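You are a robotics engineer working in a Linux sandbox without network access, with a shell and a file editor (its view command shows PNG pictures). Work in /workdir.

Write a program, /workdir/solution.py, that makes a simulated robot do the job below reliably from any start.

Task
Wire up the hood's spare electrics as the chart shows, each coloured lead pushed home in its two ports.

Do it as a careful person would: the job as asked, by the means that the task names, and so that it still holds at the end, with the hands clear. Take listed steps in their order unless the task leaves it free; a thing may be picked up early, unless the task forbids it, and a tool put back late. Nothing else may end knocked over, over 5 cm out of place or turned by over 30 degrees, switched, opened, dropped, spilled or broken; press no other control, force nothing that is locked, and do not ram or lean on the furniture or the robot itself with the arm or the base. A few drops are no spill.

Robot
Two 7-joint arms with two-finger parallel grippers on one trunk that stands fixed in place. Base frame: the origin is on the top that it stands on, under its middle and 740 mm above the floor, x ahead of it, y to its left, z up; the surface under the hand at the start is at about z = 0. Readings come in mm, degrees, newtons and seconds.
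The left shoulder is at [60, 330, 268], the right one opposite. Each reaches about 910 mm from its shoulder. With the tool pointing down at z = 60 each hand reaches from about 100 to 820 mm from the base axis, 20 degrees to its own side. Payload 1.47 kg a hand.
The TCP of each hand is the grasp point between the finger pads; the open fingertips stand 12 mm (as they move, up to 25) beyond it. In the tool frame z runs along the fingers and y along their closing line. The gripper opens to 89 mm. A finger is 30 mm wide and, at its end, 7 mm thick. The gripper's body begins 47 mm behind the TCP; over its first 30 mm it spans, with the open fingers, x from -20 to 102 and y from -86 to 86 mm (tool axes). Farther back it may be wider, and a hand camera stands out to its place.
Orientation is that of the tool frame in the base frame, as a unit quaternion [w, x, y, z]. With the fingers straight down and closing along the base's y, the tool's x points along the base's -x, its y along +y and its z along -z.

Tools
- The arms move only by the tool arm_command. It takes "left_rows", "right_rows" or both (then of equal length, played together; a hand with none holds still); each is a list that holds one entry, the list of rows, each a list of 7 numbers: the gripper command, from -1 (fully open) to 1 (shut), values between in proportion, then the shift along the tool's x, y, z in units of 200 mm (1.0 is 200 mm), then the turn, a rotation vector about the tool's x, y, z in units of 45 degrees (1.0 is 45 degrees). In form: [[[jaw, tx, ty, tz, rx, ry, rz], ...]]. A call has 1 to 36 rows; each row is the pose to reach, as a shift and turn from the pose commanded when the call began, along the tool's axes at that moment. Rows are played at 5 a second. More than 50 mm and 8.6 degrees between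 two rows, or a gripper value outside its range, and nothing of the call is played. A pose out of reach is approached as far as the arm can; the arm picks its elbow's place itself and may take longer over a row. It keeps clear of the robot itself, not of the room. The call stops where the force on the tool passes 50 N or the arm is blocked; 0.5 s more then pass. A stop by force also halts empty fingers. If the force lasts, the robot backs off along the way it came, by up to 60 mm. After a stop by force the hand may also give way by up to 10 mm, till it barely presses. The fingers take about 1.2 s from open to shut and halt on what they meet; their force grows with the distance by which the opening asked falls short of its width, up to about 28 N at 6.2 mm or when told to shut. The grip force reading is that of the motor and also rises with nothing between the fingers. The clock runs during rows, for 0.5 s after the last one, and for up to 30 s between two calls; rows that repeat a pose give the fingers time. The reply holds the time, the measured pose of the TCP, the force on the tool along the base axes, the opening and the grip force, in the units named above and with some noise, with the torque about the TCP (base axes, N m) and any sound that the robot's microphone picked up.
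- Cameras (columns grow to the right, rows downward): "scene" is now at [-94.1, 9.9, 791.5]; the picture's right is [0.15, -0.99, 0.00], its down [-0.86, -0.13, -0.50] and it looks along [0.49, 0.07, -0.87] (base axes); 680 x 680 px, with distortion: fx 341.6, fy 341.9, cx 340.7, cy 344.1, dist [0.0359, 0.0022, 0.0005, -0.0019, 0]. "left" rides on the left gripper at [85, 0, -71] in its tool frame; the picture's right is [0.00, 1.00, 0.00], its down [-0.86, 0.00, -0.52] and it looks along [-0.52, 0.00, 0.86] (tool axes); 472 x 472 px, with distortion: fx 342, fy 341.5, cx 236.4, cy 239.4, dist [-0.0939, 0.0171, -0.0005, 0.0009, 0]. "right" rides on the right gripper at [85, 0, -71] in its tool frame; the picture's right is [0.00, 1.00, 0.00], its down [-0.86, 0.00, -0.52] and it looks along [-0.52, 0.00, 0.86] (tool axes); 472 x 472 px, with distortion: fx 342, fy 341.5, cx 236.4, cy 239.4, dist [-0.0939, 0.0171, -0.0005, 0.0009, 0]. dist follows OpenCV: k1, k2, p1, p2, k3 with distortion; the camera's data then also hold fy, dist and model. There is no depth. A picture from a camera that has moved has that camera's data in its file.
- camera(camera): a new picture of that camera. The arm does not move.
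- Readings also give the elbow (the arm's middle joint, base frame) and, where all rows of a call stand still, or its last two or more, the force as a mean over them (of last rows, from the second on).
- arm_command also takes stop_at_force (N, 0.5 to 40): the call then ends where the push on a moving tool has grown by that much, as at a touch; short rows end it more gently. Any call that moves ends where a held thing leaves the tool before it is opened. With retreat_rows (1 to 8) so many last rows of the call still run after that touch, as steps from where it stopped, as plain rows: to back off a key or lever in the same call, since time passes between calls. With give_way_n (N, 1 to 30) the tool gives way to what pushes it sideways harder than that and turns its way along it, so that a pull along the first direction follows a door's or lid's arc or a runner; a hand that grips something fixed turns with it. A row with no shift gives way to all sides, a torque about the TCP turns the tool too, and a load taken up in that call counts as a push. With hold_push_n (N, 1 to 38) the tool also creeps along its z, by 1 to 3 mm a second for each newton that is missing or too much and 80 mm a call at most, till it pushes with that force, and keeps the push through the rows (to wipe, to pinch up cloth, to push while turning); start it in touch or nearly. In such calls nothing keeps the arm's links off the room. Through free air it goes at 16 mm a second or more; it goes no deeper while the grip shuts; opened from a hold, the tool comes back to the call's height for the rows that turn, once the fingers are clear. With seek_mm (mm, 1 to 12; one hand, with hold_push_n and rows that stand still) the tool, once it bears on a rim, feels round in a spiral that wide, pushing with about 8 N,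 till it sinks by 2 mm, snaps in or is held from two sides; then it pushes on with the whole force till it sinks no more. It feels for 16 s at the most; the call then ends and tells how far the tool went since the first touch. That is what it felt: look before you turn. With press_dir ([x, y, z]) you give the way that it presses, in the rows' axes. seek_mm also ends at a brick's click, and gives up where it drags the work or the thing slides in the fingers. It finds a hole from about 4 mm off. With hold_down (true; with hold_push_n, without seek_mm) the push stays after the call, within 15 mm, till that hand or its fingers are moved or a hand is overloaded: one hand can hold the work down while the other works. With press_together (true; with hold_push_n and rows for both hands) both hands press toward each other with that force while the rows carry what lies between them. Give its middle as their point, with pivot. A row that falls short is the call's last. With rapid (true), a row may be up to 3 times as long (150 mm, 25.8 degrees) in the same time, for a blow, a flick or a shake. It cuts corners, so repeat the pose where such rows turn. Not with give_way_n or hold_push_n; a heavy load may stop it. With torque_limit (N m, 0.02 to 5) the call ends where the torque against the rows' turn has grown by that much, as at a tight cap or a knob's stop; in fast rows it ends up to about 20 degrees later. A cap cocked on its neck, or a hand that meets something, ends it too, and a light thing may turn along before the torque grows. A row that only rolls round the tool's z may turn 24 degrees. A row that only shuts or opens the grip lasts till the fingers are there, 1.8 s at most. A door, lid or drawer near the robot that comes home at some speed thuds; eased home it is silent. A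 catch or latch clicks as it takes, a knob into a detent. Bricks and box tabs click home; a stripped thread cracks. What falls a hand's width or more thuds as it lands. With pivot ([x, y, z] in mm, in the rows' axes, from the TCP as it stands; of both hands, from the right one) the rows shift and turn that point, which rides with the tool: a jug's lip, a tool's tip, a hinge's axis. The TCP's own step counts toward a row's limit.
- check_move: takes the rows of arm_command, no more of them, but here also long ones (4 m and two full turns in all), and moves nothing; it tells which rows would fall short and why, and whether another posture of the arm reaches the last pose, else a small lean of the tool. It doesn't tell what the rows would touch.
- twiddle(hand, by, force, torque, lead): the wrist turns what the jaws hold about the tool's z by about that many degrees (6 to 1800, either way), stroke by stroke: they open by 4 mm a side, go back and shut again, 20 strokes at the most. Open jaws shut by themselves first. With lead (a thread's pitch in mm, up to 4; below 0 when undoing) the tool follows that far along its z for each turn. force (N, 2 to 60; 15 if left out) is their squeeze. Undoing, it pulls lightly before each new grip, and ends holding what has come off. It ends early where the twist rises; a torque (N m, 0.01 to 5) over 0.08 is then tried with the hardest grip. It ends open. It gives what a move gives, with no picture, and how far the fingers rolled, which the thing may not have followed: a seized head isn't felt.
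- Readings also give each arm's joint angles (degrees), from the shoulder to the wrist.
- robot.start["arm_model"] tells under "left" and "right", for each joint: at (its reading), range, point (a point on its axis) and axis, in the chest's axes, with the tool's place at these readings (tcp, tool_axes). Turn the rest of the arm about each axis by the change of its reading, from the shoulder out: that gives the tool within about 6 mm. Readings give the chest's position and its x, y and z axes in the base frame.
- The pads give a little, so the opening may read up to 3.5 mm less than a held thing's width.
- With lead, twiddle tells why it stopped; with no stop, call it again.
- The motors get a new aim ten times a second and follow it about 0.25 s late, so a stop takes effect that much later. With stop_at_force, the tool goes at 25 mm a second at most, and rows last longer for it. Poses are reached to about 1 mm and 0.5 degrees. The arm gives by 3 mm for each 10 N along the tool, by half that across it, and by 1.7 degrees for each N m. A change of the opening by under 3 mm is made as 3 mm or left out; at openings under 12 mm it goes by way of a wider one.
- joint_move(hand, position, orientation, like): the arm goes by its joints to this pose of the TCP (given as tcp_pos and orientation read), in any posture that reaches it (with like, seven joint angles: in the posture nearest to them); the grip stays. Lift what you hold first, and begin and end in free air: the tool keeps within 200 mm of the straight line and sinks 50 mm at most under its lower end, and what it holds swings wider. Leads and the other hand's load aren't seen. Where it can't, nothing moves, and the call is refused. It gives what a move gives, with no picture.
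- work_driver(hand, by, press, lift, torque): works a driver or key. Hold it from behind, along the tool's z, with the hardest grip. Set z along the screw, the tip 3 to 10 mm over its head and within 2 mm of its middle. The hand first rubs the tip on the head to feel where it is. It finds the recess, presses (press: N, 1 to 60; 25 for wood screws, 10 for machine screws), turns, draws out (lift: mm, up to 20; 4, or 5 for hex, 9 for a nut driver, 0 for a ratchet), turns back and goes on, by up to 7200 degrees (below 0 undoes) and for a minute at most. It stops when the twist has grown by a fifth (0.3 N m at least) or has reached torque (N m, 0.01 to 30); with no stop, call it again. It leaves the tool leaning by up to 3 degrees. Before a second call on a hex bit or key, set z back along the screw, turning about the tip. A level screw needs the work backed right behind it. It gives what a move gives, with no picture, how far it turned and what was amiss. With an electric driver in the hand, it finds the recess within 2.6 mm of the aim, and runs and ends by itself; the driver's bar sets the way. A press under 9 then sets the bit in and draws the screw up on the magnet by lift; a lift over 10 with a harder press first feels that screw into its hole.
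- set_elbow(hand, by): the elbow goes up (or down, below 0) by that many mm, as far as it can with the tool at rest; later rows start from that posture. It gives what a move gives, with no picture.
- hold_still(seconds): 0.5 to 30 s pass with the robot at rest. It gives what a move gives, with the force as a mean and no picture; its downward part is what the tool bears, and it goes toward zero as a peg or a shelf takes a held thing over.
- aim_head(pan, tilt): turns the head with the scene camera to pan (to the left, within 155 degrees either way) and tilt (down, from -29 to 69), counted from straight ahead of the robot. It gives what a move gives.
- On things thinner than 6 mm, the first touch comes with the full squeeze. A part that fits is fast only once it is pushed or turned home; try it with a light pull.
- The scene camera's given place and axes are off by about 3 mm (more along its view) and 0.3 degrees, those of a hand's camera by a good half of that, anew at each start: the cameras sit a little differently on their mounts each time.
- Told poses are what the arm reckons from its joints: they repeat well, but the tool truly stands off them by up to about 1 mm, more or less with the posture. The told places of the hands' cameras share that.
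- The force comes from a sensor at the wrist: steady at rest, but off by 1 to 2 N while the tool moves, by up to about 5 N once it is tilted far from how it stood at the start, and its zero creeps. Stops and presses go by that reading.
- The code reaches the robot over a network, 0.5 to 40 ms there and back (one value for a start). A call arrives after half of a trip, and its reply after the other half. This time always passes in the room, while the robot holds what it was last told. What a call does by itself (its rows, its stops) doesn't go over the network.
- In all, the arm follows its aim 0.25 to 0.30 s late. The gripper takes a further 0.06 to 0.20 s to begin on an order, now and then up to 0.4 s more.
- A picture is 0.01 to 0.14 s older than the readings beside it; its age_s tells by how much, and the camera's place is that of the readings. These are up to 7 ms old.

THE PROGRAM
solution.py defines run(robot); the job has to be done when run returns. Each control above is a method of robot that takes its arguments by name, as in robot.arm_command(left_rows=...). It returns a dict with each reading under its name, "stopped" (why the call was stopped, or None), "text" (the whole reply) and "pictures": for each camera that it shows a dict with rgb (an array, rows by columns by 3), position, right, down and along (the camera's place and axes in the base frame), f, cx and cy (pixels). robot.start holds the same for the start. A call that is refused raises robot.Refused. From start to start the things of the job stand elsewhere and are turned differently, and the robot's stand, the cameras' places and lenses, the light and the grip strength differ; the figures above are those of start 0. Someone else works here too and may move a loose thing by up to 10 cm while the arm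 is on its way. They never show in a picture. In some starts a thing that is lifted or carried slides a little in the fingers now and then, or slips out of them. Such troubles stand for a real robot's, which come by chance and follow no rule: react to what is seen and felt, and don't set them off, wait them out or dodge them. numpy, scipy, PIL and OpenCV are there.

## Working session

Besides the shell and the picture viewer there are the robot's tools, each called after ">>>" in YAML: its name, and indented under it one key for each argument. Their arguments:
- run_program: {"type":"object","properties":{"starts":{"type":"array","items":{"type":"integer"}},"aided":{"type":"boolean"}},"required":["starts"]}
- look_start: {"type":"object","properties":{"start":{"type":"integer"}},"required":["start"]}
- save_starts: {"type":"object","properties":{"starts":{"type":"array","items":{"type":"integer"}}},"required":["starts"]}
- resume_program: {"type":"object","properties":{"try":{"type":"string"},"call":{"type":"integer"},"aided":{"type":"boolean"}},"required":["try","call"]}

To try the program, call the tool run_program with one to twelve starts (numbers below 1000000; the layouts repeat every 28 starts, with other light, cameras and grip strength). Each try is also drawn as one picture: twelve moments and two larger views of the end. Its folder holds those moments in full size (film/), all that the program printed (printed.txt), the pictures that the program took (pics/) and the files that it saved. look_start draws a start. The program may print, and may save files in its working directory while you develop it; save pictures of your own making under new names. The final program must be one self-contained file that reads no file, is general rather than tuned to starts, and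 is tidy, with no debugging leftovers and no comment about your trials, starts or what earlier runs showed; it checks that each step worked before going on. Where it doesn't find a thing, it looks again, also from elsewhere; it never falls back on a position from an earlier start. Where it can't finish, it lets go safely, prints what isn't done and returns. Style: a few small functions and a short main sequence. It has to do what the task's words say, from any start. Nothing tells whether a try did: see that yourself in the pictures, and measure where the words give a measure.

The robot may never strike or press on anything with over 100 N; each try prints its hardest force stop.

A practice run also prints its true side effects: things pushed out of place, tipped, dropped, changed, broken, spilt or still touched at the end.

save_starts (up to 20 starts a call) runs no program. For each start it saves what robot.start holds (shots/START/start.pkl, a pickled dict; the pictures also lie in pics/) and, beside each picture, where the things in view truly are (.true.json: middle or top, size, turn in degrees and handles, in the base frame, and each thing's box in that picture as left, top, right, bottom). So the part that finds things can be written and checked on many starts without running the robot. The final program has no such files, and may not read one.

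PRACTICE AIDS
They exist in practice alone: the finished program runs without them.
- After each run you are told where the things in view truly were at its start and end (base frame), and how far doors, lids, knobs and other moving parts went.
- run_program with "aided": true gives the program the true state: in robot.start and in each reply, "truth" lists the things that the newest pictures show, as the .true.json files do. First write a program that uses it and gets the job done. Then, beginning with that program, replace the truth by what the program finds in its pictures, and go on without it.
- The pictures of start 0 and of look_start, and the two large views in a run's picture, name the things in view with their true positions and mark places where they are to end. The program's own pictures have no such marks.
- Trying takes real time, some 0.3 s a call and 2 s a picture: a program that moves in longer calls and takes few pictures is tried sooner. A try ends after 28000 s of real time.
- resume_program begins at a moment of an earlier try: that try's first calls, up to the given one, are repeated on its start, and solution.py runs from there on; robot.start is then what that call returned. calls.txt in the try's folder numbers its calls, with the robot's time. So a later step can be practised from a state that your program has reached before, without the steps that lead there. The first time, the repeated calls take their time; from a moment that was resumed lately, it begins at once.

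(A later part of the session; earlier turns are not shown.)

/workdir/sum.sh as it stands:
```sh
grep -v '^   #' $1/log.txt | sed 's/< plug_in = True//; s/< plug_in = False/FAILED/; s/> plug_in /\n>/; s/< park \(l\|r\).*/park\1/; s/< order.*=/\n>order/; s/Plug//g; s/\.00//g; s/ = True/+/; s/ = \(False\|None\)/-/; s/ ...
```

>>> run_program:
  starts: [196,197,199,201,204,207,208,210,212,223,232,238]

```text
start 196: the program ran to its end; ended at 1331 s after 703 calls; force stops 0; side effects: none; picture: runs/026_start196/film.png
truly, at the start (base frame, mm): green lead middle [284.0, 443.0, 2.0]; green plug middle [397.0, 438.0, 6.0], turned 79.0 degrees; green plug middle [390.0, 403.0, 6.0], turned 79.0 degrees; purple lead middle [225.0, 329.0, 2.0]; purple plug middle [336.0, 303.0, 6.0], turned 68.0 degrees; purple plug middle [322.0, 270.0, 6.0], turned 68.0 degrees; brown lead middle [282.0, 250.0, 2.0]; brown plug middle [395.0, 238.0, 6.0], turned 75.0 degrees; brown plug middle [386.0, 203.0, 6.0], turned 75.0 degrees; pink lead middle [228.0, 184.0, 2.0]; pink plug middle [329.0, 134.0, 6.0], turned 55.0 degrees; pink plug middle [308.0, 104.0, 6.0], turned 55.0 degrees; blue lead middle [309.0, 61.0, 2.0]; blue plug middle [420.0, 83.0, 6.0], turned 92.0 degrees; blue plug middle [421.0, 47.0, 6.0], turned 92.0 degrees; red lead middle [307.0, 7.0, 2.0]
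truly, at the end (base frame, mm): green lead middle [381.0, 182.0, 34.0]; green plug middle [454.0, 55.0, 42.0], turned 90.0 degrees; green plug middle [454.0, 310.0, 42.0], turned 90.0 degrees; purple lead middle [363.0, 132.0, 30.0]; purple plug middle [454.0, 25.0, 42.0], turned -84.0 degrees; purple plug middle [454.0, 245.0, 42.0], turned 90.0 degrees; brown lead middle [369.0, 241.0, 21.0]; brown plug middle [454.0, 370.0, 42.0], turned 91.0 degrees; brown plug middle [454.0, 115.0, 42.0], turned 90.0 degrees; pink lead middle [354.0, 144.0, 27.0]; pink plug middle [454.0, 85.0, 42.0], turned -90.0 degrees; pink plug middle [454.0, 215.0, 42.0], turned 90.0 degrees; blue lead middle [372.0, 242.0, 23.0]; blue plug middle [454.0, 145.0, 42.0], turned 90.0 degrees; blue plug middle [454.0, 340.0, 42.0], turned 90.0 degrees; red lead middle [364.0, -175.0, 25.0]
All leads are wired and checked.

start 197: the program ran to its end; ended at 1479 s after 728 calls; force stops 0; side effects: none; picture: runs/026_start197/film.png
truly, at the start (base frame, mm): green lead middle [244.0, 391.0, 2.0]; green plug middle [358.0, 392.0, 6.0], turned 81.0 degrees; green plug middle [352.0, 356.0, 6.0], turned 81.0 degrees; purple lead middle [242.0, 240.0, 2.0]; purple plug middle [354.0, 253.0, 6.0], turned 87.0 degrees; purple plug middle [353.0, 217.0, 6.0], turned 87.0 degrees; brown lead middle [194.0, 108.0, 3.0]; brown plug middle [290.0, 170.0, 6.0], turned 109.0 degrees; brown plug middle [303.0, 136.0, 6.0], turned 114.0 degrees; pink lead middle [217.0, 73.0, 3.0]; pink plug middle [331.0, 91.0, 6.0], turned 87.0 degrees; pink plug middle [326.0, 53.0, 6.0], turned 94.0 degrees; blue lead middle [236.0, 8.0, 2.0]; blue plug middle [348.0, 13.0, 6.0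], turned 84.0 degrees; blue plug middle [344.0, -23.0, 6.0], turned 84.0 degrees; red lead middle [205.0, -85.0, 2.0]
truly, at the end (base frame, mm): green lead middle [329.0, 133.0, 33.0]; green plug middle [404.0, 5.0, 42.0], turned 90.0 degrees; green plug middle [404.0, 260.0, 42.0], turned 90.0 degrees; purple lead middle [311.0, 82.0, 28.0]; purple plug middle [404.0, -25.0, 42.0], turned -90.0 degrees; purple plug middle [404.0, 195.0, 42.0], turned 90.0 degrees; brown lead middle [321.0, 194.0, 27.0]; brown plug middle [404.0, 65.0, 42.0], turned 90.0 degrees; brown plug middle [404.0, 320.0, 42.0], turned 90.0 degrees; pink lead middle [300.0, 98.0, 18.0]; pink plug middle [404.0, 165.0, 42.0], turned 91.0 degrees; pink plug middle [404.0, 35.0, 42.0], turned 90.0 degrees; blue lead middle [319.0, 191.0, 26.0]; blue plug middle [404.0, 95.0, 42.0], turned 90.0 degrees; blue plug middle [404.0, 290.0, 42.0], turned 90.0 degrees; red lead middle [318.0, -196.0, 25.0]
All leads are wired and checked.

start 199: the program ran to its end; ended at 1908 s after 1252 calls; force stops 0; side effects: none; picture: runs/026_start199/film.png
truly, at the start (base frame, mm): green lead middle [233.0, 264.0, 2.0]; green plug middle [342.0, 293.0, 6.0], turned 96.0 degrees; green plug middle [346.0, 258.0, 6.0], turned 96.0 degrees; purple lead middle [208.0, 206.0, 2.0]; purple plug middle [321.0, 213.0, 6.0], turned 85.0 degrees; purple plug middle [318.0, 177.0, 6.0], turned 85.0 degrees; brown lead middle [289.0, 139.0, 2.0]; brown plug middle [402.0, 152.0, 6.0], turned 88.0 degrees; brown plug middle [400.0, 116.0, 6.0], turned 88.0 degrees; pink lead middle [308.0, 52.0, 2.0]; pink plug middle [418.0, 78.0, 6.0], turned 94.0 degrees; pink plug middle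 [420.0, 42.0, 6.0], turned 94.0 degrees; blue lead middle [244.0, -41.0, 2.0]; blue plug middle [356.0, -25.0, 6.0], turned 89.0 degrees; blue plug middle [355.0, -61.0, 6.0], turned 89.0 degrees; red lead middle [287.0, -105.0, 2.0]
truly, at the end (base frame, mm): green lead middle [379.0, 83.0, 36.0]; green plug middle [454.0, -45.0, 42.0], turned 90.0 degrees; green plug middle [454.0, 210.0, 42.0], turned 90.0 degrees; purple lead middle [362.0, 32.0, 24.0]; purple plug middle [454.0, -75.0, 42.0], turned -90.0 degrees; purple plug middle [454.0, 145.0, 42.0], turned 90.0 degrees; brown lead middle [368.0, 143.0, 21.0]; brown plug middle [454.0, 270.0, 42.0], turned 90.0 degrees; brown plug middle [454.0, 15.0, 42.0], turned 90.0 degrees; pink lead middle [350.0, 50.0, 18.0]; pink plug middle [454.0, 115.0, 42.0], turned 90.0 degrees; pink plug middle [454.0, -15.0, 42.0], turned 90.0 degrees; blue lead middle [374.0, 143.0, 24.0]; blue plug middle [454.0, 45.0, 42.0], turned 90.0 degrees; blue plug middle [454.0, 240.0, 42.0], turned 90.0 degrees; red lead middle [362.0, -273.0, 25.0]
All leads are wired and checked.

start 201: the program ran to its end; ended at 1346 s after 695 calls; force stops 0; side effects: none; picture: runs/026_start201/film.png
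truly, at the start (base frame, mm): green lead middle [283.0, 381.0, 2.0]; green plug middle [396.0, 369.0, 6.0], turned 75.0 degrees; green plug middle [386.0, 334.0, 6.0], turned 75.0 degrees; purple lead middle [260.0, 237.0, 2.0]; purple plug middle [371.0, 260.0, 6.0], turned 93.0 degrees; purple plug middle [372.0, 224.0, 6.0], turned 93.0 degrees; brown lead middle [284.0, 176.0, 2.0]; brown plug middle [397.0, 182.0, 6.0], turned 84.0 degrees; brown plug middle [393.0, 146.0, 6.0], turned 84.0 degrees; pink lead middle [208.0, 61.0, 4.0]; pink plug middle [317.0, 87.0, 6.0], turned 98.0 degrees; pink plug middle [321.0, 52.0, 6.0], turned 93.0 degrees; blue lead middle [288.0, 61.0, 2.0]; blue plug middle [399.0, 41.0, 6.0], turned 71.0 degrees; blue plug middle [387.0, 7.0, 6.0], turned 71.0 degrees; red lead middle [264.0, -115.0, 2.0]
truly, at the end (base frame, mm): green lead middle [381.0, 132.0, 35.0]; green plug middle [454.0, 5.0, 42.0], turned 90.0 degrees; green plug middle [454.0, 260.0, 42.0], turned 90.0 degrees; purple lead middle [360.0, 85.0, 23.0]; purple plug middle [454.0, 195.0, 42.0], turned 90.0 degrees; purple plug middle [454.0, -25.0, 42.0], turned 90.0 degrees; brown lead middle [369.0, 192.0, 23.0]; brown plug middle [454.0, 320.0, 42.0], turned 90.0 degrees; brown plug middle [454.0, 65.0, 42.0], turned 90.0 degrees; pink lead middle [384.0, 128.0, 27.0]; pink plug middle [454.0, 35.0, 42.0], turned -90.0 degrees; pink plug middle [454.0, 165.0, 42.0], turned -90.0 degrees; blue lead middle [374.0, 185.0, 23.0]; blue plug middle [454.0, 95.0, 42.0], turned 90.0 degrees; blue plug middle [454.0, 290.0, 42.0], turned 91.0 degrees; red lead middle [361.0, -206.0, 31.0]
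All leads are wired and checked.

start 204: the program ran to its end; ended at 1758 s after 829 calls; force stops 0; side effects: none; picture: runs/026_start204/film.png
truly, at the start (base frame, mm): green lead middle [-46.0, 159.0, 2.0]; green plug middle [41.0, 231.0, 6.0], turned 120.0 degrees; green plug middle [59.0, 200.0, 6.0], turned 120.0 degrees; purple lead middle [30.0, 98.0, 2.0]; purple plug middle [125.0, 159.0, 6.0], turned 114.0 degrees; purple plug middle [139.0, 126.0, 6.0], turned 114.0 degrees; brown lead middle [116.0, -37.0, 2.0]; brown plug middle [173.0, 61.0, 6.0], turned 141.0 degrees; brown plug middle [200.0, 38.0, 6.0], turned 138.0 degrees; pink lead middle [121.0, -101.0, 3.0]; pink plug middle [197.0, -24.0, 6.0], turned 127.0 degrees; pink plug middle [224.0, -46.0, 6.0], turned 123.0 degrees; blue lead middle [234.0, -91.0, 2.0]; blue plug middle [271.0, 17.0, 6.0], turned 146.0 degrees; blue plug middle [301.0, -4.0, 6.0], turned 146.0 degrees; red lead middle [304.0, -163.0, 3.0]
truly, at the end (base frame, mm): green lead middle [203.0, 36.0, 28.0]; green plug middle [353.0, 6.0, 42.0], turned -45.0 degrees; green plug middle [173.0, 187.0, 42.0], turned 135.0 degrees; purple lead middle [257.0, 34.0, 26.0]; purple plug middle [219.0, 141.0, 42.0], turned -45.0 degrees; purple plug middle [374.0, -15.0, 42.0], turned 136.0 degrees; brown lead middle [170.0, 93.0, 31.0]; brown plug middle [130.0, 229.0, 42.0], turned -45.0 degrees; brown plug middle [310.0, 49.0, 42.0], turned 135.0 degrees; pink lead middle [218.0, 9.0, 22.0]; pink plug middle [332.0, 28.0, 42.0], turned 135.0 degrees; pink plug middle [240.0, 119.0, 42.0], turned 135.0 degrees; blue lead middle [165.0, 104.0, 18.0]; blue plug middle [151.0, 207.0,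 42.0], turned 136.0 degrees; blue plug middle [289.0, 70.0, 42.0], turned 135.0 degrees; red lead middle [441.0, -227.0, 19.0]
All leads are wired and checked.

start 207: the program ran to its end; ended at 1456 s after 719 calls; force stops 0; side effects: none; picture: runs/026_start207/film.png
truly, at the start (base frame, mm): green lead middle [263.0, 349.0, 2.0]; green plug middle [360.0, 407.0, 6.0], turned 112.0 degrees; green plug middle [374.0, 374.0, 6.0], turned 112.0 degrees; purple lead middle [209.0, 212.0, 4.0]; purple plug middle [284.0, 299.0, 6.0], turned 134.0 degrees; purple plug middle [304.0, 271.0, 6.0], turned 127.0 degrees; brown lead middle [265.0, 228.0, 3.0]; brown plug middle [379.0, 245.0, 6.0], turned 88.0 degrees; brown plug middle [374.0, 207.0, 6.0], turned 94.0 degrees; pink lead middle [212.0, 107.0, 2.0]; pink plug middle [319.0, 143.0, 6.0], turned 99.0 degrees; pink plug middle [325.0, 107.0, 6.0], turned 99.0 degrees; blue lead middle [346.0, 94.0, 9.0]; blue plug middle [419.0, 155.0, 6.0], turned 77.0 degrees; blue plug middle [411.0, 120.0, 6.0], turned 77.0 degrees; red lead middle [293.0, 62.0, 2.0]
truly, at the end (base frame, mm): green lead middle [375.0, 183.0, 33.0]; green plug middle [454.0, 55.0, 42.0], turned 90.0 degrees; green plug middle [454.0, 310.0, 42.0], turned 90.0 degrees; purple lead middle [359.0, 135.0, 24.0]; purple plug middle [454.0, 245.0, 42.0], turned 90.0 degrees; purple plug middle [454.0, 25.0, 42.0], turned 90.0 degrees; brown lead middle [386.0, 242.0, 25.0]; brown plug middle [454.0, 370.0, 42.0], turned -90.0 degrees; brown plug middle [453.0, 115.0, 42.0], turned 90.0 degrees; pink lead middle [349.0, 147.0, 20.0]; pink plug middle [454.0, 215.0, 42.0], turned 90.0 degrees; pink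 plug middle [454.0, 85.0, 42.0], turned 90.0 degrees; blue lead middle [385.0, 213.0, 32.0]; blue plug middle [454.0, 340.0, 42.0], turned 90.0 degrees; blue plug middle [454.0, 145.0, 42.0], turned -90.0 degrees; red lead middle [351.0, -179.0, 25.0]
All leads are wired and checked.

start 208: the program ran to its end; ended at 1258 s after 644 calls; force stops 0; side effects: none; picture: runs/026_start208/film.png
truly, at the start (base frame, mm): green lead middle [286.0, 274.0, 4.0]; green plug middle [390.0, 320.0, 6.0], turned 106.0 degrees; green plug middle [397.0, 286.0, 6.0], turned 105.0 degrees; purple lead middle [243.0, 250.0, 3.0]; purple plug middle [355.0, 228.0, 6.0], turned 71.0 degrees; purple plug middle [341.0, 194.0, 6.0], turned 72.0 degrees; brown lead middle [270.0, 80.0, 2.0]; brown plug middle [376.0, 119.0, 6.0], turned 101.0 degrees; brown plug middle [383.0, 84.0, 6.0], turned 101.0 degrees; pink lead middle [235.0, 39.0, 4.0]; pink plug middle [352.0, 37.0, 6.0], turned 89.0 degrees; pink plug middle [337.0, 4.0, 6.0], turned 80.0 degrees; blue lead middle [249.0, -39.0, 2.0]; blue plug middle [361.0, -32.0, 6.0], turned 83.0 degrees; blue plug middle [358.0, -67.0, 6.0], turned 82.0 degrees; red lead middle [232.0, -129.0, 2.0]
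truly, at the end (base frame, mm): green lead middle [369.0, 87.0, 28.0]; green plug middle [454.0, 210.0, 42.0], turned 90.0 degrees; green plug middle [454.0, -45.0, 42.0], turned 89.0 degrees; purple lead middle [378.0, 36.0, 28.0]; purple plug middle [454.0, -75.0, 42.0], turned 90.0 degrees; purple plug middle [454.0, 145.0, 42.0], turned 90.0 degrees; brown lead middle [370.0, 143.0, 21.0]; brown plug middle [454.0, 270.0, 42.0], turned 90.0 degrees; brown plug middle [454.0, 15.0, 42.0], turned 90.0 degrees; pink lead middle [349.0, 50.0, 20.0]; pink plug middle [454.0, 115.0, 42.0], turned 90.0 degrees; pink plug middle [454.0, -15.0, 42.0], turned 90.0 degrees; blue lead middle [375.0, 143.0, 21.0]; blue plug middle [454.0, 45.0, 42.0], turned 90.0 degrees; blue plug middle [454.0, 240.0, 42.0], turned 90.0 degrees; red lead middle [363.0, -274.0, 29.0]
All leads are wired and checked.

start 210: the program ran to its end; ended at 1718 s after 956 calls; force stops 0; side effects: none; picture: runs/026_start210/film.png
truly, at the start (base frame, mm): green lead middle [292.0, 356.0, 2.0]; green plug middle [401.0, 325.0, 6.0], turned 65.0 degrees; green plug middle [386.0, 293.0, 6.0], turned 65.0 degrees; purple lead middle [202.0, 163.0, 2.0]; purple plug middle [312.0, 189.0, 6.0], turned 95.0 degrees; purple plug middle [315.0, 154.0, 6.0], turned 95.0 degrees; brown lead middle [265.0, 111.0, 2.0]; brown plug middle [378.0, 123.0, 6.0], turned 87.0 degrees; brown plug middle [376.0, 87.0, 6.0], turned 87.0 degrees; pink lead middle [244.0, 5.0, 4.0]; pink plug middle [349.0, 47.0, 6.0], turned 103.0 degrees; pink plug middle [356.0, 12.0, 6.0], turned 101.0 degrees; blue lead middle [288.0, -28.0, 2.0]; blue plug middle [401.0, -32.0, 6.0], turned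 79.0 degrees; blue plug middle [393.0, -67.0, 6.0], turned 79.0 degrees; red lead middle [276.0, -133.0, 2.0]
truly, at the end (base frame, mm): green lead middle [376.0, 82.0, 33.0]; green plug middle [454.0, -45.0, 42.0], turned 90.0 degrees; green plug middle [454.0, 210.0, 42.0], turned 90.0 degrees; purple lead middle [378.0, 34.0, 28.0]; purple plug middle [454.0, -75.0, 42.0], turned 90.0 degrees; purple plug middle [454.0, 145.0, 42.0], turned 90.0 degrees; brown lead middle [369.0, 143.0, 21.0]; brown plug middle [454.0, 270.0, 42.0], turned 90.0 degrees; brown plug middle [454.0, 15.0, 42.0], turned 90.0 degrees; pink lead middle [350.0, 45.0, 20.0]; pink plug middle [454.0, -15.0, 42.0], turned -90.0 degrees; pink plug middle [454.0, 115.0, 42.0], turned -90.0 degrees; blue lead middle [372.0, 142.0, 23.0]; blue plug middle [454.0, 45.0, 42.0], turned 90.0 degrees; blue plug middle [454.0, 240.0, 42.0], turned 91.0 degrees; red lead middle [366.0, -268.0, 32.0]
All leads are wired and checked.

start 212: the program ran to its end; ended at 1491 s after 761 calls; force stops 0; side effects: none; picture: runs/026_start212/film.png
truly, at the start (base frame, mm): green lead middle [280.0, 348.0, 2.0]; green plug middle [386.0, 311.0, 6.0], turned 61.0 degrees; green plug middle [369.0, 279.0, 6.0], turned 61.0 degrees; purple lead middle [293.0, 225.0, 2.0]; purple plug middle [406.0, 223.0, 6.0], turned 80.0 degrees; purple plug middle [399.0, 188.0, 6.0], turned 80.0 degrees; brown lead middle [286.0, 61.0, 3.0]; brown plug middle [376.0, 129.0, 6.0], turned 116.0 degrees; brown plug middle [394.0, 97.0, 6.0], turned 118.0 degrees; pink lead middle [266.0, 37.0, 5.0]; pink plug middle [380.0, 39.0, 6.0], turned 81.0 degrees; pink plug middle [371.0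, 2.0, 6.0], turned 87.0 degrees; blue lead middle [304.0, -53.0, 2.0]; blue plug middle [415.0, -35.0, 6.0], turned 90.0 degrees; blue plug middle [415.0, -71.0, 6.0], turned 90.0 degrees; red lead middle [226.0, -156.0, 2.0]
truly, at the end (base frame, mm): green lead middle [380.0, 82.0, 35.0]; green plug middle [454.0, -45.0, 42.0], turned 90.0 degrees; green plug middle [454.0, 210.0, 42.0], turned 90.0 degrees; purple lead middle [359.0, 36.0, 20.0]; purple plug middle [454.0, 145.0, 42.0], turned 91.0 degrees; purple plug middle [454.0, -75.0, 42.0], turned 90.0 degrees; brown lead middle [373.0, 129.0, 28.0]; brown plug middle [454.0, 270.0, 42.0], turned 90.0 degrees; brown plug middle [454.0, 15.0, 42.0], turned 90.0 degrees; pink lead middle [419.0, 25.0, 32.0]; pink plug middle [454.0, -15.0, 42.0], turned 90.0 degrees; pink plug middle [454.0, 115.0, 42.0], turned -90.0 degrees; blue lead middle [372.0, 141.0, 22.0]; blue plug middle [454.0, 45.0, 42.0], turned 90.0 degrees; blue plug middle [454.0, 240.0, 42.0], turned 90.0 degrees; red lead middle [364.0, -275.0, 25.0]
All leads are wired and checked.

start 223: the program ran to its end; ended at 1725 s after 989 calls; force stops 0; side effects: none; picture: runs/026_start223/film.png
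truly, at the start (base frame, mm): green lead middle [297.0, 272.0, 4.0]; green plug middle [409.0, 297.0, 6.0], turned 96.0 degrees; green plug middle [407.0, 259.0, 6.0], turned 91.0 degrees; purple lead middle [223.0, 237.0, 4.0]; purple plug middle [330.0, 202.0, 6.0], turned 64.0 degrees; purple plug middle [315.0, 169.0, 6.0], turned 64.0 degrees; brown lead middle [310.0, 160.0, 2.0]; brown plug middle [423.0, 173.0, 6.0], turned 88.0 degrees; brown plug middle [421.0, 137.0, 6.0], turned 88.0 degrees; pink lead middle [305.0, 65.0, 2.0]; pink plug middle [416.0, 45.0, 6.0], turned 71.0 degrees; pink plug middle [404.0, 11.0, 6.0], turned 71.0 degrees; blue lead middle [237.0, -22.0, 2.0]; blue plug middle [349.0, -30.0, 6.0], turned 77.0 degrees; blue plug middle [341.0, -65.0, 6.0], turned 77.0 degrees; red lead middle [283.0, -153.0, 2.0]
truly, at the end (base frame, mm): green lead middle [383.0, 82.0, 29.0]; green plug middle [454.0, -45.0, 42.0], turned 90.0 degrees; green plug middle [454.0, 210.0, 42.0], turned 90.0 degrees; purple lead middle [360.0, 36.0, 27.0]; purple plug middle [454.0, -75.0, 42.0], turned -90.0 degrees; purple plug middle [454.0, 145.0, 42.0], turned -90.0 degrees; brown lead middle [392.0, 149.0, 31.0]; brown plug middle [454.0, 270.0, 42.0], turned -90.0 degrees; brown plug middle [454.0, 15.0, 42.0], turned -90.0 degrees; pink lead middle [351.0, 50.0, 16.0]; pink plug middle [454.0, 115.0, 42.0], turned 90.0 degrees; pink plug middle [454.0, -15.0, 42.0], turned 90.0 degrees; blue lead middle [358.0, 142.0, 33.0]; blue plug middle [454.0, 45.0, 42.0], turned 89.0 degrees; blue plug middle [454.0, 240.0, 42.0], turned 90.0 degrees; red lead middle [364.0, -276.0, 23.0]
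All leads are wired and checked.

start 232: the program ran to its end; ended at 1951 s after 870 calls; force stops 0; side effects: none; picture: runs/026_start232/film.png
truly, at the start (base frame, mm): green lead middle [-46.0, 159.0, 2.0]; green plug middle [41.0, 231.0, 6.0], turned 120.0 degrees; green plug middle [59.0, 200.0, 6.0], turned 120.0 degrees; purple lead middle [30.0, 98.0, 2.0]; purple plug middle [125.0, 159.0, 6.0], turned 114.0 degrees; purple plug middle [139.0, 126.0, 6.0], turned 114.0 degrees; brown lead middle [116.0, -37.0, 2.0]; brown plug middle [173.0, 61.0, 6.0], turned 141.0 degrees; brown plug middle [200.0, 38.0, 6.0], turned 138.0 degrees; pink lead middle [121.0, -101.0, 3.0]; pink plug middle [197.0, -24.0, 6.0], turned 127.0 degrees; pink plug middle [224.0, -46.0, 6.0], turned 123.0 degrees; blue lead middle [234.0, -91.0, 2.0]; blue plug middle [271.0, 17.0, 6.0], turned 146.0 degrees; blue plug middle [301.0, -4.0, 6.0], turned 146.0 degrees; red lead middle [304.0, -163.0, 3.0]
truly, at the end (base frame, mm): green lead middle [-46.0, 159.0, 2.0]; green plug middle [41.0, 231.0, 6.0], turned 120.0 degrees; green plug middle [59.0, 200.0, 6.0], turned 120.0 degrees; purple lead middle [255.0, 33.0, 21.0]; purple plug middle [218.0, 141.0, 42.0], turned -45.0 degrees; purple plug middle [374.0, -15.0, 42.0], turned 136.0 degrees; brown lead middle [163.0, 82.0, 24.0]; brown plug middle [310.0, 49.0, 42.0], turned 134.0 degrees; brown plug middle [130.0, 229.0, 42.0], turned 135.0 degrees; pink lead middle [217.0, -2.0, 28.0]; pink plug middle [331.0, 28.0, 42.0], turned -46.0 degrees; pink plug middle [240.0, 119.0, 42.0], turned 135.0 degrees; blue lead middle [166.0, 93.0, 18.0]; blue plug middle [151.0, 208.0, 42.0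], turned 136.0 degrees; blue plug middle [289.0, 70.0, 42.0], turned 135.0 degrees; red lead middle [447.0, -233.0, 24.0]
Not wired: green

start 238: the program ran to its end; ended at 1816 s after 995 calls; force stops 0; side effects: none; picture: runs/026_start238/film.png
truly, at the start (base frame, mm): green lead middle [292.0, 356.0, 2.0]; green plug middle [401.0, 325.0, 6.0], turned 65.0 degrees; green plug middle [386.0, 293.0, 6.0], turned 65.0 degrees; purple lead middle [202.0, 163.0, 2.0]; purple plug middle [312.0, 189.0, 6.0], turned 95.0 degrees; purple plug middle [315.0, 154.0, 6.0], turned 95.0 degrees; brown lead middle [265.0, 111.0, 2.0]; brown plug middle [378.0, 123.0, 6.0], turned 87.0 degrees; brown plug middle [376.0, 87.0, 6.0], turned 87.0 degrees; pink lead middle [244.0, 5.0, 4.0]; pink plug middle [349.0, 47.0, 6.0], turned 103.0 degrees; pink plug middle [356.0, 12.0, 6.0], turned 101.0 degrees; blue lead middle [288.0, -28.0, 2.0]; blue plug middle [401.0, -32.0, 6.0], turned 79.0 degrees; blue plug middle [393.0, -67.0, 6.0], turned 79.0 degrees; red lead middle [276.0, -133.0, 2.0]
truly, at the end (base frame, mm): green lead middle [377.0, 82.0, 33.0]; green plug middle [454.0, -45.0, 42.0], turned 89.0 degrees; green plug middle [454.0, 210.0, 42.0], turned 90.0 degrees; purple lead middle [378.0, 35.0, 28.0]; purple plug middle [454.0, -75.0, 42.0], turned 89.0 degrees; purple plug middle [454.0, 145.0, 42.0], turned 90.0 degrees; brown lead middle [369.0, 143.0, 21.0]; brown plug middle [454.0, 270.0, 42.0], turned 90.0 degrees; brown plug middle [454.0, 15.0, 42.0], turned 90.0 degrees; pink lead middle [350.0, 45.0, 20.0]; pink plug middle [454.0, -15.0, 42.0], turned -90.0 degrees; pink plug middle [454.0, 115.0,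 42.0], turned -89.0 degrees; blue lead middle [372.0, 143.0, 23.0]; blue plug middle [454.0, 45.0, 42.0], turned 90.0 degrees; blue plug middle [454.0, 240.0, 42.0], turned 90.0 degrees; red lead middle [366.0, -267.0, 29.0]
All leads are wired and checked.
```

```bash
cd /workdir; cat sum2.sh; sh sum2.sh 026_start232 026_start204 | cut -c1-900
```

```text
for d in "$@"; do echo == $d; sh sum.sh runs/$d 520 | grep -v '^>order\|^ *$\|plain' | awk '/^> check/ {gsub(/ -?[0-9]+\.[0-9]+/,""); print; next} /DRAW|LAY|STOP|grasp-|push-?[0-9]*-|NOTF|FAIL|LOST|pop|leant|CHECK|seek|ELBOW|thud|blocked/' ; done
== 026_start232
> purple v4 ((-24,305 y8)) DRAW#65 rgrasp+ pop push15+ ->((-220,-180 y0 s1)) v5 ((-221,-162 y-114)) rgrasp+ push235+ 
> blue v8 ((-56,75 y14) (-62,110 y11 s0.88)) LAY40#119 CHECK#125 rgrasp+ v9 C59+0:1->(F(-220,-30 y0) F(-250,-210 y0) 460) v10 ((-205,-44 y-14)) rgrasp+ push135+ 
> brown v17 ((-101,211 y5) (-97,154 y-0 s0.61)) LAY40#209 rgrasp+ ELBOW#222 off 70 v18 C55+0:1->(F(-220,-30 y0) F(-250,-210 y0) 460) v19 ((-207,-29 y-4)) lgrasp+ push105+s 
> pink v26 ((-110,162 y36)) DRAW#316 lgrasp+ pop push205+ ->((-220,30 y0 s1)) v27 ((-211,55 y-107)) rgrasp+ push75+ 
> green v30 ((-82,390 y-14) (-73,425 y-15 s0.90)) LAY40#367 v31 none LAY100#376 v32 none LAY180#385 v33 none LAY300#394 v34 none FAILED 
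> white v37 ((-47,-100 y-14) (-59,-133 y-18 s0.86)) rgrasp+ push-45+ 
> white v38 ((-50,-138 y-16)) rgrasp+ push-205+ 
> black v39 ((-161,-265 y-11 s0.78) (-155,-237 y-8 s0.76)) rgrasp+ push-295+ 
> black v40 ((-106,-201 y43)) B9+0:20 rgrasp+ push-75+ 
> yellow v41 ((-158,-118 y0) (-160,-151 y-0 s0.69)) LAY40#496 rgrasp+ v42 C58+0:4->(F(-220,-120 y0) F(-250,-270 y0) 460) v43 ((-201,-156 y20)) TILT18 B9+24:40 rgrasp+ push-135+s 
> yellow v46 ((-212,-252 y-108)) rgrasp+ push-325+ 
> red v49 ((-25,-17 y25) (-45,9 y34 s0.83)) B9+24:26 lgrasp+ push-105+ 
> red v50 ((-29,-19 y27)) DRAW#597 rgrasp+ pop push-105+(seek#615) ->((-250,-240 y0 s1)) v55 ((-179,-310 y-78)) rgrasp+ push-265+ 
> orange v57 ((-172,-364 y14) (-178,-342 y6 s0.80)) LAY40#673 v59 none B9+0:79 rgrasp+ push-235+ 
> orange v60 ((-150,-379 y-68)) rgrasp+ push-15+s 
> check inf inf 
> green v67 ((-82,390 y-14) (-72,425 y-15 s0.90)) LAY40#751 v68 none LAY100#760 v69 none LAY180#769 v70 none LAY300#778 v71 none FAILED 
> check inf inf 
> green v78 ((-81,390 y-14) (-73,425 y-15 s0.90)) LAY40#817 v79 none LAY100#826 v80 none LAY180#835 v81 none LAY300#841 v82 none FAILED 
> check inf inf real 2506 s 
== 026_start204
> purple v4 ((-25,307 y9)) DRAW#65 rgrasp+ pop push15+ ->((-220,-180 y0 s1)) v5 ((-230,-169 y-113)) TILT7 rgrasp+ push235+ 
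> blue v8 ((-55,76 y13) (-61,110 y13 s0.88)) LAY40#117 rgrasp+ v9 C55+0:1->(F(-220,-30 y0) F(-250,-210 y0) 460) v10 ((-213,-63 y0)) TILT19 rgrasp+ push135+ 
> brown v16 ((-99,212 y8) (-97,176 y9 s0.79)) LAY40#200 rgrasp+ v17 C47+0:1->(F(-220,-30 y0) F(-250,-210 y0) 460) v18 ((-215,-30 y27)) TILT8 CHECK#233 lgrasp+ push105+s 
> brown v21 ((-253,-170 y-88)) DRAW#264 rgrasp+ pop push105+ ->((-250,-180 y0 s1)) v24 ((-241,-150 y-111)) rgrasp+ push360+s 
> pink v27 ((-139,131 y-4 s0.75) (-140,118 y9 s0.72)) LAY40#321 rgrasp+ v28 C44+0:1->(F(-220,-30 y0) F(-250,-210 y0) 460) v29 ((-216,-26 y-0)) rgrasp+ push75+ 
> green v36 ((-59,428 y39)) DRAW#429 rgrasp+ pop push300+ ->((-220,60 y0 s1)) v37 ((-211,85 y-98)) rgrasp+ push45+ 
> white v42 ((-46,-101 y-14) (-57,-134 y-18 s0.79)) rgrasp+ push-45+ 
> white v43 ((-51,-138 y-15)) rgrasp+ push-205+ 
> black v44 ((-161,-265 y-11) (-155,-230 y-11 s0.83)) rgrasp+ push-295+ 
> black v45 ((-113,-197 y48)) rgrasp+ push-75+ 
> yellow v46 ((-159,-119 y4) (-158,-150 y0 s0.77)) LAY40#570 rgrasp+ v47 C55+0:1->(F(-220,-150 y0) F(-250,-270 y0) 460) v49 ((-210,-171 y-32)) rgrasp+ push-135+ 
> yellow v53 ((-124,-316 y-51)) DRAW#628 rgrasp+ pop push-325+ ->((-220,-150 y0 s1)) v54 ((-194,-192 y114)) rgrasp+ push-135+ 
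> red v57 ((-26,-18 y24) (-46,12 y32 s0.81)) B9+24:26 lgrasp+ push-105+s 
> red v58 ((-28,-19 y26)) DRAW#699 rgrasp+ pop push-105+ ->((-250,-270 y0 s1)) v59 ((-238,-251 y-84)) rgrasp+ push-265+ 
> orange v62 ((-192,-303 y34) (-187,-336 y36 s0.81)) rgrasp+ push-235+ 
> orange v67 ((-117,-353 y-54)) rgrasp+ push-15+s 
> check real 2339 s 
```

```bash
cd /workdir && sh sum2.sh 026_start196 026_start197 026_start199 026_start201 026_start207 026_start208 026_start210 026_start212 026_start223 026_start238 | sed -E 's/\(\([^)]*\)( \([^)]*\))?\)//g' | cut -c1-420
```

```text
== 026_start196
> pink v8  DRAW#144 lgrasp+ pop push205+ -> v9  lgrasp+ push75+ 
> purple v13  DRAW#224 rgrasp+ pop push235+ -> v14  rgrasp+ push15+s 
> yellow v21  rgrasp+ push-135+ 
> yellow v22  rgrasp+ push-325+ 
> white v23  rgrasp+ push-45+ 
> white v24  rgrasp+ push-205+ 
> orange v25  rgrasp+ push-235+s 
> orange v26  rgrasp+ push-15+ 
> red v27  LAY40#446 rgrasp+ v28 C55+0:1->(F(-220,90 y0) F(-220,-90 y0) 460) v29  rgrasp+ push-105+s 
> red v32  rgrasp+ push-265+ 
> black NOTFOUND OWNPORT -2.0 inf -2.0 -2.0 -0.25 -1.75 -1.75 inf 0.25 -2.75 v47  LAY40#586 rgrasp+ v48 C148+0:2->(F(-220,-120 y0) F(-220,60 y0) 460) v50  lgrasp+ push-75+s 
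> black v53  rgrasp+ push-295+ 
> check lgrasp+ press-45+ real 1709 s 
== 026_start197
> brown v5  B9+0:19 lgrasp-#88 v6  LAY55#112 rgrasp+ v11 C46+0:1->(F(-220,120 y0) F(-220,-30 y0) 460) v12  lgrasp+ push105+ 
> purple v21  DRAW#255 lgrasp+ pop push235+s -> v22  rgrasp+ push15+ 
> white v29  rgrasp+ push-45+ 
> white v30  rgrasp+ push-205+ 
> black v31  rgrasp+ push-295+ 
> black v32  rgrasp+ push-75+ 
> yellow v33  B9+24:37 rgrasp+ push-325+ 
> yellow v34  DRAW#456 rgrasp+ pop push-325+ -> v35  DRAW#487 rgrasp+ pop push-135+ -> v39  DRAW#523 rgrasp+ pop push-325+ -> v42  B9+0:80 rgrasp+ push-135+ 
> red v45  rgrasp+ push-105+ 
> red v46  DRAW#593 rgrasp+ pop push-265+ -> v47  DRAW#622 rgrasp+ pop push-265+ -> v50  rgrasp+ push-105+ 
> orange v53  rgrasp+ push-235+ 
> orange v54  rgrasp+ push-15+ 
> check real 1922 s 
== 026_start199
> brown v6  DRAW#107 lgrasp+ pop push360+ -> v7  lgrasp+ push105+ 
> purple v13  DRAW#217 lgrasp+ pop push235+ -> v14  rgrasp+ push15+ 
> yellow v21  rgrasp+ push-135+ 
> yellow v22  rgrasp+ push-325+ 
> black v23  rgrasp+ push-295+ 
> black v24  DRAW#379 rgrasp+ pop push-295+ -> v25  rgrasp+ push-75+ 
> red v28  rgrasp+ push-105+ 
> red v29  rgrasp+ push-265+s 
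> white v30  B9+24:23 rgrasp+ push-45+ 
> white v31  B9+24:37 rgrasp+ push-205+ 
> orange v32  LAY40#506 v34 none LAY100#514 v36 none LAY180#522 v38 none B9+0:294 rgrasp-#534 v40  LAY55#554 v44 none LAY115#565 v46 none B9+24:160 rgrasp-#577 v48  LAY70#608 v54 none LAY130#618 v56 none LAY210#626 v58 none B9+0:324 rgrasp-#638 v59  LAY85#664 v65 none LAY145#674 v67 none LAY225#682 v69 none LAY345#690 v71 none FAILED
> check inf inf rgrasp+ press-205+ 
> orange v78  LAY40#761 v84 none LAY100#771 v86 none LAY180#779 v88 none B9+0:288 rgrasp-#791 v89  TILT19 LAY55#809 v93 none LAY115#819 v95 none LAY195#827 v97 none LAY315#835 rgrasp+ STOP10#847 v98 C83+0:227->(F(-220,-0 y0) F(-220,180 y0) 460) v103  LAY70#884 v107 none B9+0:87 rgrasp+ push-235+ 
> orange v114  TILT6 DRAW#953 rgrasp+ pop push-235+ -> v118  rgrasp+ push-15+ 
> check rgrasp+ press-205+ rgrasp+ press-45+ rgrasp+ press-15+ rgrasp+ press-295+ lgrasp+ press360+ lgrasp+ press330+ lgrasp+ press205+ lgrasp+ press135+ lgrasp+ press75+ lgrasp+ press45+ rgrasp+ press-75+ rgrasp+ press-105+ rgrasp+ press-135+ rgrasp+ press-325+ rgrasp+ press105+ rgrasp+ press-235+ rgrasp+ press-265+ lgrasp+ press300+ lgrasp+ press15+ lgrasp+ press235+ real 2324 s 
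== 026_start201
> pink v8  B9+24:27 lgrasp-#141 v9  LAY55#158 rgrasp+ v12 C132+0:1->(F(-220,120 y0) F(-220,-60 y0) 460) v14  rgrasp+ push75+ 
> purple v24  LAY40#263 rgrasp+ v25 C48+0:1->(F(-220,150 y0) F(-220,-30 y0) 460) v26  rgrasp+ push15+s 
> yellow v36  rgrasp+ push-135+ 
> yellow v37  rgrasp+ push-325+ 
> white v38  rgrasp+ push-45+ 
> white v39  B9+24:27 rgrasp+ push-205+(seek#463) 
> black v40  B9+24:29 rgrasp+ push-75+s 
> black v41  DRAW#493 rgrasp+ pop push-295+ -> v42  rgrasp+ push-75+ 
> red v45  rgrasp+ push-105+s 
> red v47  DRAW#565 rgrasp+ pop push-265+ -> v48  rgrasp+ push-105+ 
> orange v51  rgrasp+ push-235+s 
> orange v52  rgrasp+ push-15+ 
> check rgrasp+ press-205+ rgrasp+ press-45+ real 1726 s 
== 026_start207
> blue v4  DRAW#64 lgrasp+ pop push330+ -> v5  lgrasp+ push135+s 
> brown v9  DRAW#134 lgrasp+ pop push105+s -> v10  lgrasp+ push360+ 
> purple v17  DRAW#258 rgrasp+ pop push235+ -> v18  rgrasp+ push15+ 
> white v25  rgrasp+ push-45+ 
> white v26  rgrasp+ push-205+ 
> orange v27  rgrasp+ push-235+ 
> orange v28  rgrasp+ push-15+ 
> yellow v29  rgrasp+ push-325+s 
> yellow v30  DRAW#459 rgrasp+ pop push-325+ -> v32  rgrasp+ push-135+ 
> black v35  rgrasp+ push-295+ 
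> black v36  DRAW#530 rgrasp+ pop push-295+ -> v38  rgrasp+ push-75+ 
> red v41  LAY40#588 rgrasp+ v42 C91+0:1->(F(-220,90 y0) F(-220,-90 y0) 460) v43  rgrasp+ push-105+ 
> red v50  TILT10 rgrasp+ push-265+ 
> check lgrasp+ press-45+ real 1884 s 
== 026_start208
> green v11  LAY40#212 lgrasp-#222 v12 C50+0:23->(F(-220,180 y0) F(-220,0 y0) 460) v13  TILT7 LAY55#249 v19 none B9+0:82 lgrasp+ push45+ 
> green v20  TILT6 DRAW#284 lgrasp+ pop push300+ -> v23  DRAW#319 lgrasp+ pop push300+s -> v27  rgrasp+ push45+s 
> yellow v32  rgrasp+ push-135+s 
> yellow v33  rgrasp+ push-325+ 
> white v34  rgrasp+ push-45+ 
> white v35  B9+24:26 rgrasp+ push-205+s 
> black v36  LAY40#466 rgrasp+ v37 C51+0:2->(F(-220,0 y40) F(-250,150 y40) 460) v38  rgrasp+ push-75+ 
> black v41  rgrasp+ push-295+ 
> red v44  B9+24:21 rgrasp+ push-105+ 
> red v45  rgrasp+ push-265+ 
> orange v46  rgrasp+ push-235+s 
> orange v47  rgrasp+ push-15+ 
> check real 1663 s 
== 026_start210
> pink v8  DRAW#149 lgrasp+ pop push205+ -> v9  rgrasp+ push75+ 
> white v18  rgrasp+ push-45+ 
> white v19  rgrasp+ push-205+ 
> yellow v20  LAY40#338 lgrasp+ v21 C131+0:1->(F(-220,0 y0) F(-220,180 y0) 460) v23  rgrasp+ push-135+s 
> yellow v29  rgrasp+ push-325+ 
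> black v33  LAY40#444 rgrasp+ STOP10#456 v34 C128+0:29->(F(-220,0 y0) F(-220,180 y0) 460) v39  LAY55#499 rgrasp+ v44 C87+0:2->(F(-220,0 y0) F(-220,180 y0) 460) v45  rgrasp+ push-75+ 
> black v48  rgrasp+ push-295+ 
> red v51  LAY40#581 rgrasp+ v52 C67+0:1->(F(-220,0 y0) F(-220,180 y0) 460) v53  rgrasp+ push-105+ 
> red v56  rgrasp+ push-265+ 
> orange v59  rgrasp+ push-235+ 
> orange v60  rgrasp+ push-15+ 
> check rgrasp+ press-205+ rgrasp+ press-45+ rgrasp+ press-135+ rgrasp+ press-235+ rgrasp+ press135+ rgrasp+ press205+ lgrasp+ press330+ lgrasp+ press300+ lgrasp+ press75+ lgrasp+ press45+ rgrasp+ press-105+ rgrasp+ press-295+ rgrasp+ press-325+ rgrasp+ press-265+ lgrasp+ press360+ lgrasp+ press235+ lgrasp+ press-15+ rgrasp+ press-75+ rgrasp+ press105+ rgrasp+ press15+ real 2130 s 
== 026_start212
> pink NOTFOUND OWNPORT inf inf inf -1.75 -1.0 DRAW#204 lgrasp+ pop push205+ -> v23  DRAW#257 lgrasp+ pop push205+s -> v30  B9+24:40 lgrasp+ push75+ 
> purple v33  LAY40#328 rgrasp+ v34 C43+0:2->(F(-220,180 y0) F(-220,-0 y0) 460) v35  rgrasp+ push15+ 
> white v45  rgrasp+ push-45+ 
> white v46  rgrasp+ push-205+ 
> yellow v47  B9+0:18 rgrasp+ push-325+ 
> yellow v48  DRAW#515 rgrasp+ pop push-135+ -> v49  rgrasp+ push-325+ 
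> black v52  B9+24:32 rgrasp+ push-295+s 
> black v56  DRAW#602 rgrasp+ pop push-295+ -> v57  TILT11 rgrasp+ push-75+s 
> red v60  B9+0:18 rgrasp+ push-105+s 
> red v61  rgrasp+ push-265+s 
> orange v62  B9+0:20 rgrasp+ push-235+ 
> orange v63  rgrasp+ push-15+s 
> check lgrasp+ press75+ real 1922 s 
== 026_start223
> brown v7  LAY40#131 lgrasp+ LOST#143 STOP10#143 v8 C123+0:1->(F(-220,180 y0) F(-220,-0 y0) 460) v13  LAY55#178 lgrasp+ v16 C96+0:5->(F(-220,180 y0) F(-220,-0 y0) 460) v17  B9+24:52 lgrasp+ push105+s 
> purple v23  LAY40#268 lgrasp+ v24 C45+0:1->(F(-220,180 y0) F(-220,-0 y0) 460) v25  B9+0:29 rgrasp+ STOP10#307 v28  lgrasp+ push235+ 
> blue v35  DRAW#395 rgrasp+ pop push330+ -> v36  lgrasp+ push135+ 
> white v41  rgrasp+ push-45+s 
> white v42  rgrasp+ push-205+ 
> black v43  rgrasp+ push-295+ 
> black v44  rgrasp+ push-75+ 
> yellow v45  B9+0:20 rgrasp+ push-325+ 
> yellow v46  DRAW#555 rgrasp+ pop push-135+ -> v48  rgrasp+ push-325+ 
> red v51  B9+0:28 rgrasp+ STOP10#628 v52  rgrasp+ push-105+ 
> red v57  rgrasp+ push-265+s 
> orange v60  rgrasp+ push-235+ 
> orange v61  rgrasp+ push-15+ 
> check rgrasp+ press-205+ rgrasp+ press-295+ rgrasp+ press135+ rgrasp+ press75+ rgrasp+ press-135+ rgrasp+ press-75+ lgrasp+ press360+ lgrasp+ press330+ lgrasp+ press205+ lgrasp+ press105+ lgrasp+ press45+ lgrasp+ press-15+ rgrasp+ press-105+ rgrasp+ press-265+ rgrasp+ press-325+ rgrasp+ press-45+ rgrasp+ press-235+ lgrasp+ press300+ lgrasp+ press235+ lgrasp+ press15+ real 2132 s 
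== 026_start238
> pink v8  DRAW#149 lgrasp+ pop push205+s -> v9  rgrasp+ push75+ 
> white v18  rgrasp+ push-45+ 
> white v19  rgrasp+ push-205+ 
> yellow v20  LAY40#341 lgrasp+ v21 C129+0:1->(F(-220,-0 y0) F(-220,180 y0) 460) v23  rgrasp+ push-135+(seek#402) 
> yellow v29  rgrasp+ push-325+ 
> black v32  B9+0:40 rgrasp-#451 v34  LAY55#471 rgrasp+ STOP10#483 v37 C108+0:2->(F(-220,-0 y0) F(-220,180 y0) 460) v42  LAY70#518 rgrasp+ v45 C81+0:2->(F(-220,-0 y0) F(-220,180 y0) 460) v46  TILT16 rgrasp+ push-75+(seek#564) 
> black v55  DRAW#610 rgrasp+ pop push-295+ -> v58  rgrasp+ push-75+s 
> red v61  B9+24:32 rgrasp+ push-105+ 
> red v62  B9+0:20 rgrasp+ push-265+s 
> orange v63  rgrasp+ push-235+s 
> orange v64  rgrasp+ push-15+ 
> check rgrasp+ press-45+ rgrasp+ press-205+ lgrasp+ press360+ lgrasp+ press205+ rgrasp+ press-295+ lgrasp+ press330+ lgrasp+ press135+ lgrasp+ press105+ lgrasp+ press75+ lgrasp+ press45+ rgrasp+ press-75+ rgrasp+ press-105+ rgrasp+ press-135+ rgrasp+ press-325+ lgrasp+ press300+ rgrasp+ press-235+ rgrasp+ press-265+ lgrasp+ press235+ lgrasp+ press15+ lgrasp+ press-15+ real 2257 s 
```

```bash
cd /workdir && grep -n "plug_in green" runs/026_start232/log.txt runs/026_start204/log.txt | head -4; awk '/> plug_in green/{c++} c==1' runs/026_start232/log.txt | head -32 | cut -c1-200; echo; awk '/> plug_in green/{c++} c==1' runs/026_start204/log.txt | head -22 | cut -c1-160; head -3 runs/026_start232/log.txt | cut -c1-100; grep -h "^ports" runs/026_start232/log.txt runs/026_start204/log.txt; cat t12.py
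```

```text
board [389.  -17.8   0. ] 45.11
   #1 t3 L joint [205.7, 285.0, 635.4] y0 w88.9 F[0, 0, 0] j[-45, 0, 98, 0, 88, -142] el599 
< park left = None
ports [391. -19.   0.] 45.01 1.0
ports [387.8 -21.6   0. ] 45.01 0.78
ports [392.9 -18.2   0. ] 45.13 1.0
ports [393.3 -17.3   0. ] 45.13 1.0
from t11 import *
def terms(self, postures, board):
        tcp, tool, places, _ = map(np.array, zip(*map(self.forward, postures)))
        elbow = places[:, 3]
        parts = np.array([*np.linspace(elbow, places[:, 5], 4), places[:, 6], tcp, tcp + tool @ (70, 0, -70)])
        radii = np.array([105, 90, 75, 65, 55, 30, 40])[:, None]
        ahead, left, up = np.moveaxis(board.local(parts), -1, 0)
        pole, other, own = (norm((parts - self.base * side)[..., :2], axis=-1) for side in (0, (1, -1, 1), 1))
        g=dict(chart=np.maximum(110 + .36 * up - ahead, abs(left) - 300)-radii,pole=pole-25-radii,other=other-80-radii,wall=left + BENCH - np.array([110, 115, 120, 125, 90, 60, 60])[:, None],sill=left[0] + BENCH - np.interp(up[0], (490, 525), (140, 110)),own=own[-2:]-112,j4=(171-np.degrees(np.abs(postures)[:,3]))*6,j7=(167-np.degrees(np.abs(postures)[:,6]))*3)
        sideways = np.cross(UP, tcp - self.base)
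        swing = abs(np.sum((elbow - self.base) * sideways, -1)) / norm(sideways, axis=-1)
        g['swing']=290-swing
        return ' '.join('%s:%.0f@%d/%d'%(k,v.min(),v.argmin()%len(postures),len(postures)) for k,v in g.items() if v.min()<0)
def why(J,path):
    top=raised(path[0])
    for h in J.hands:
        for q in h.arm.postures(top):
            st=steps_along(top,[*path,raised(path[-1])],45); al=h.arm.follow(q,st)
            if al: r=terms(h.arm,al,J.board) or 'OK'
            else:
                k=next(k for k in range(1,len(st)+1) if not h.arm.follow(q,st[:k])); r='reach %d/%d %s %s'%(k,len(st),J.board.local(st[k-1][0]).round(),np.degrees((h.arm.follow(q,st[:k-1]) or [q])[-1]).round())
            print('  ',h.side,np.degrees(q).round().astype(int),r)
if __name__=='__main__':
  for i,port,pt,goal in ((0,330,(-220,60),135),(0,-325,(-220,-90),-135),(2,-235,(-220,60),-15),(18,-105,(-220,150),-105)):
    J=job(i); B=J.board; print(i,port)
    why(J,[port_pose(B,port,-1),B.pose(-70,port,CLEAR_Z),hanging_over(Frame(B.at(*pt),B.yaw)),*way_to_port(B,goal)])
```

>>> save_starts:
  starts: [232,204]

```text
shots/232: start.pkl, pics/000_scene.true.json, pics/000_right.true.json, pics/000_left.true.json
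shots/204: start.pkl, pics/000_scene.true.json, pics/000_right.true.json, pics/000_left.true.json
```

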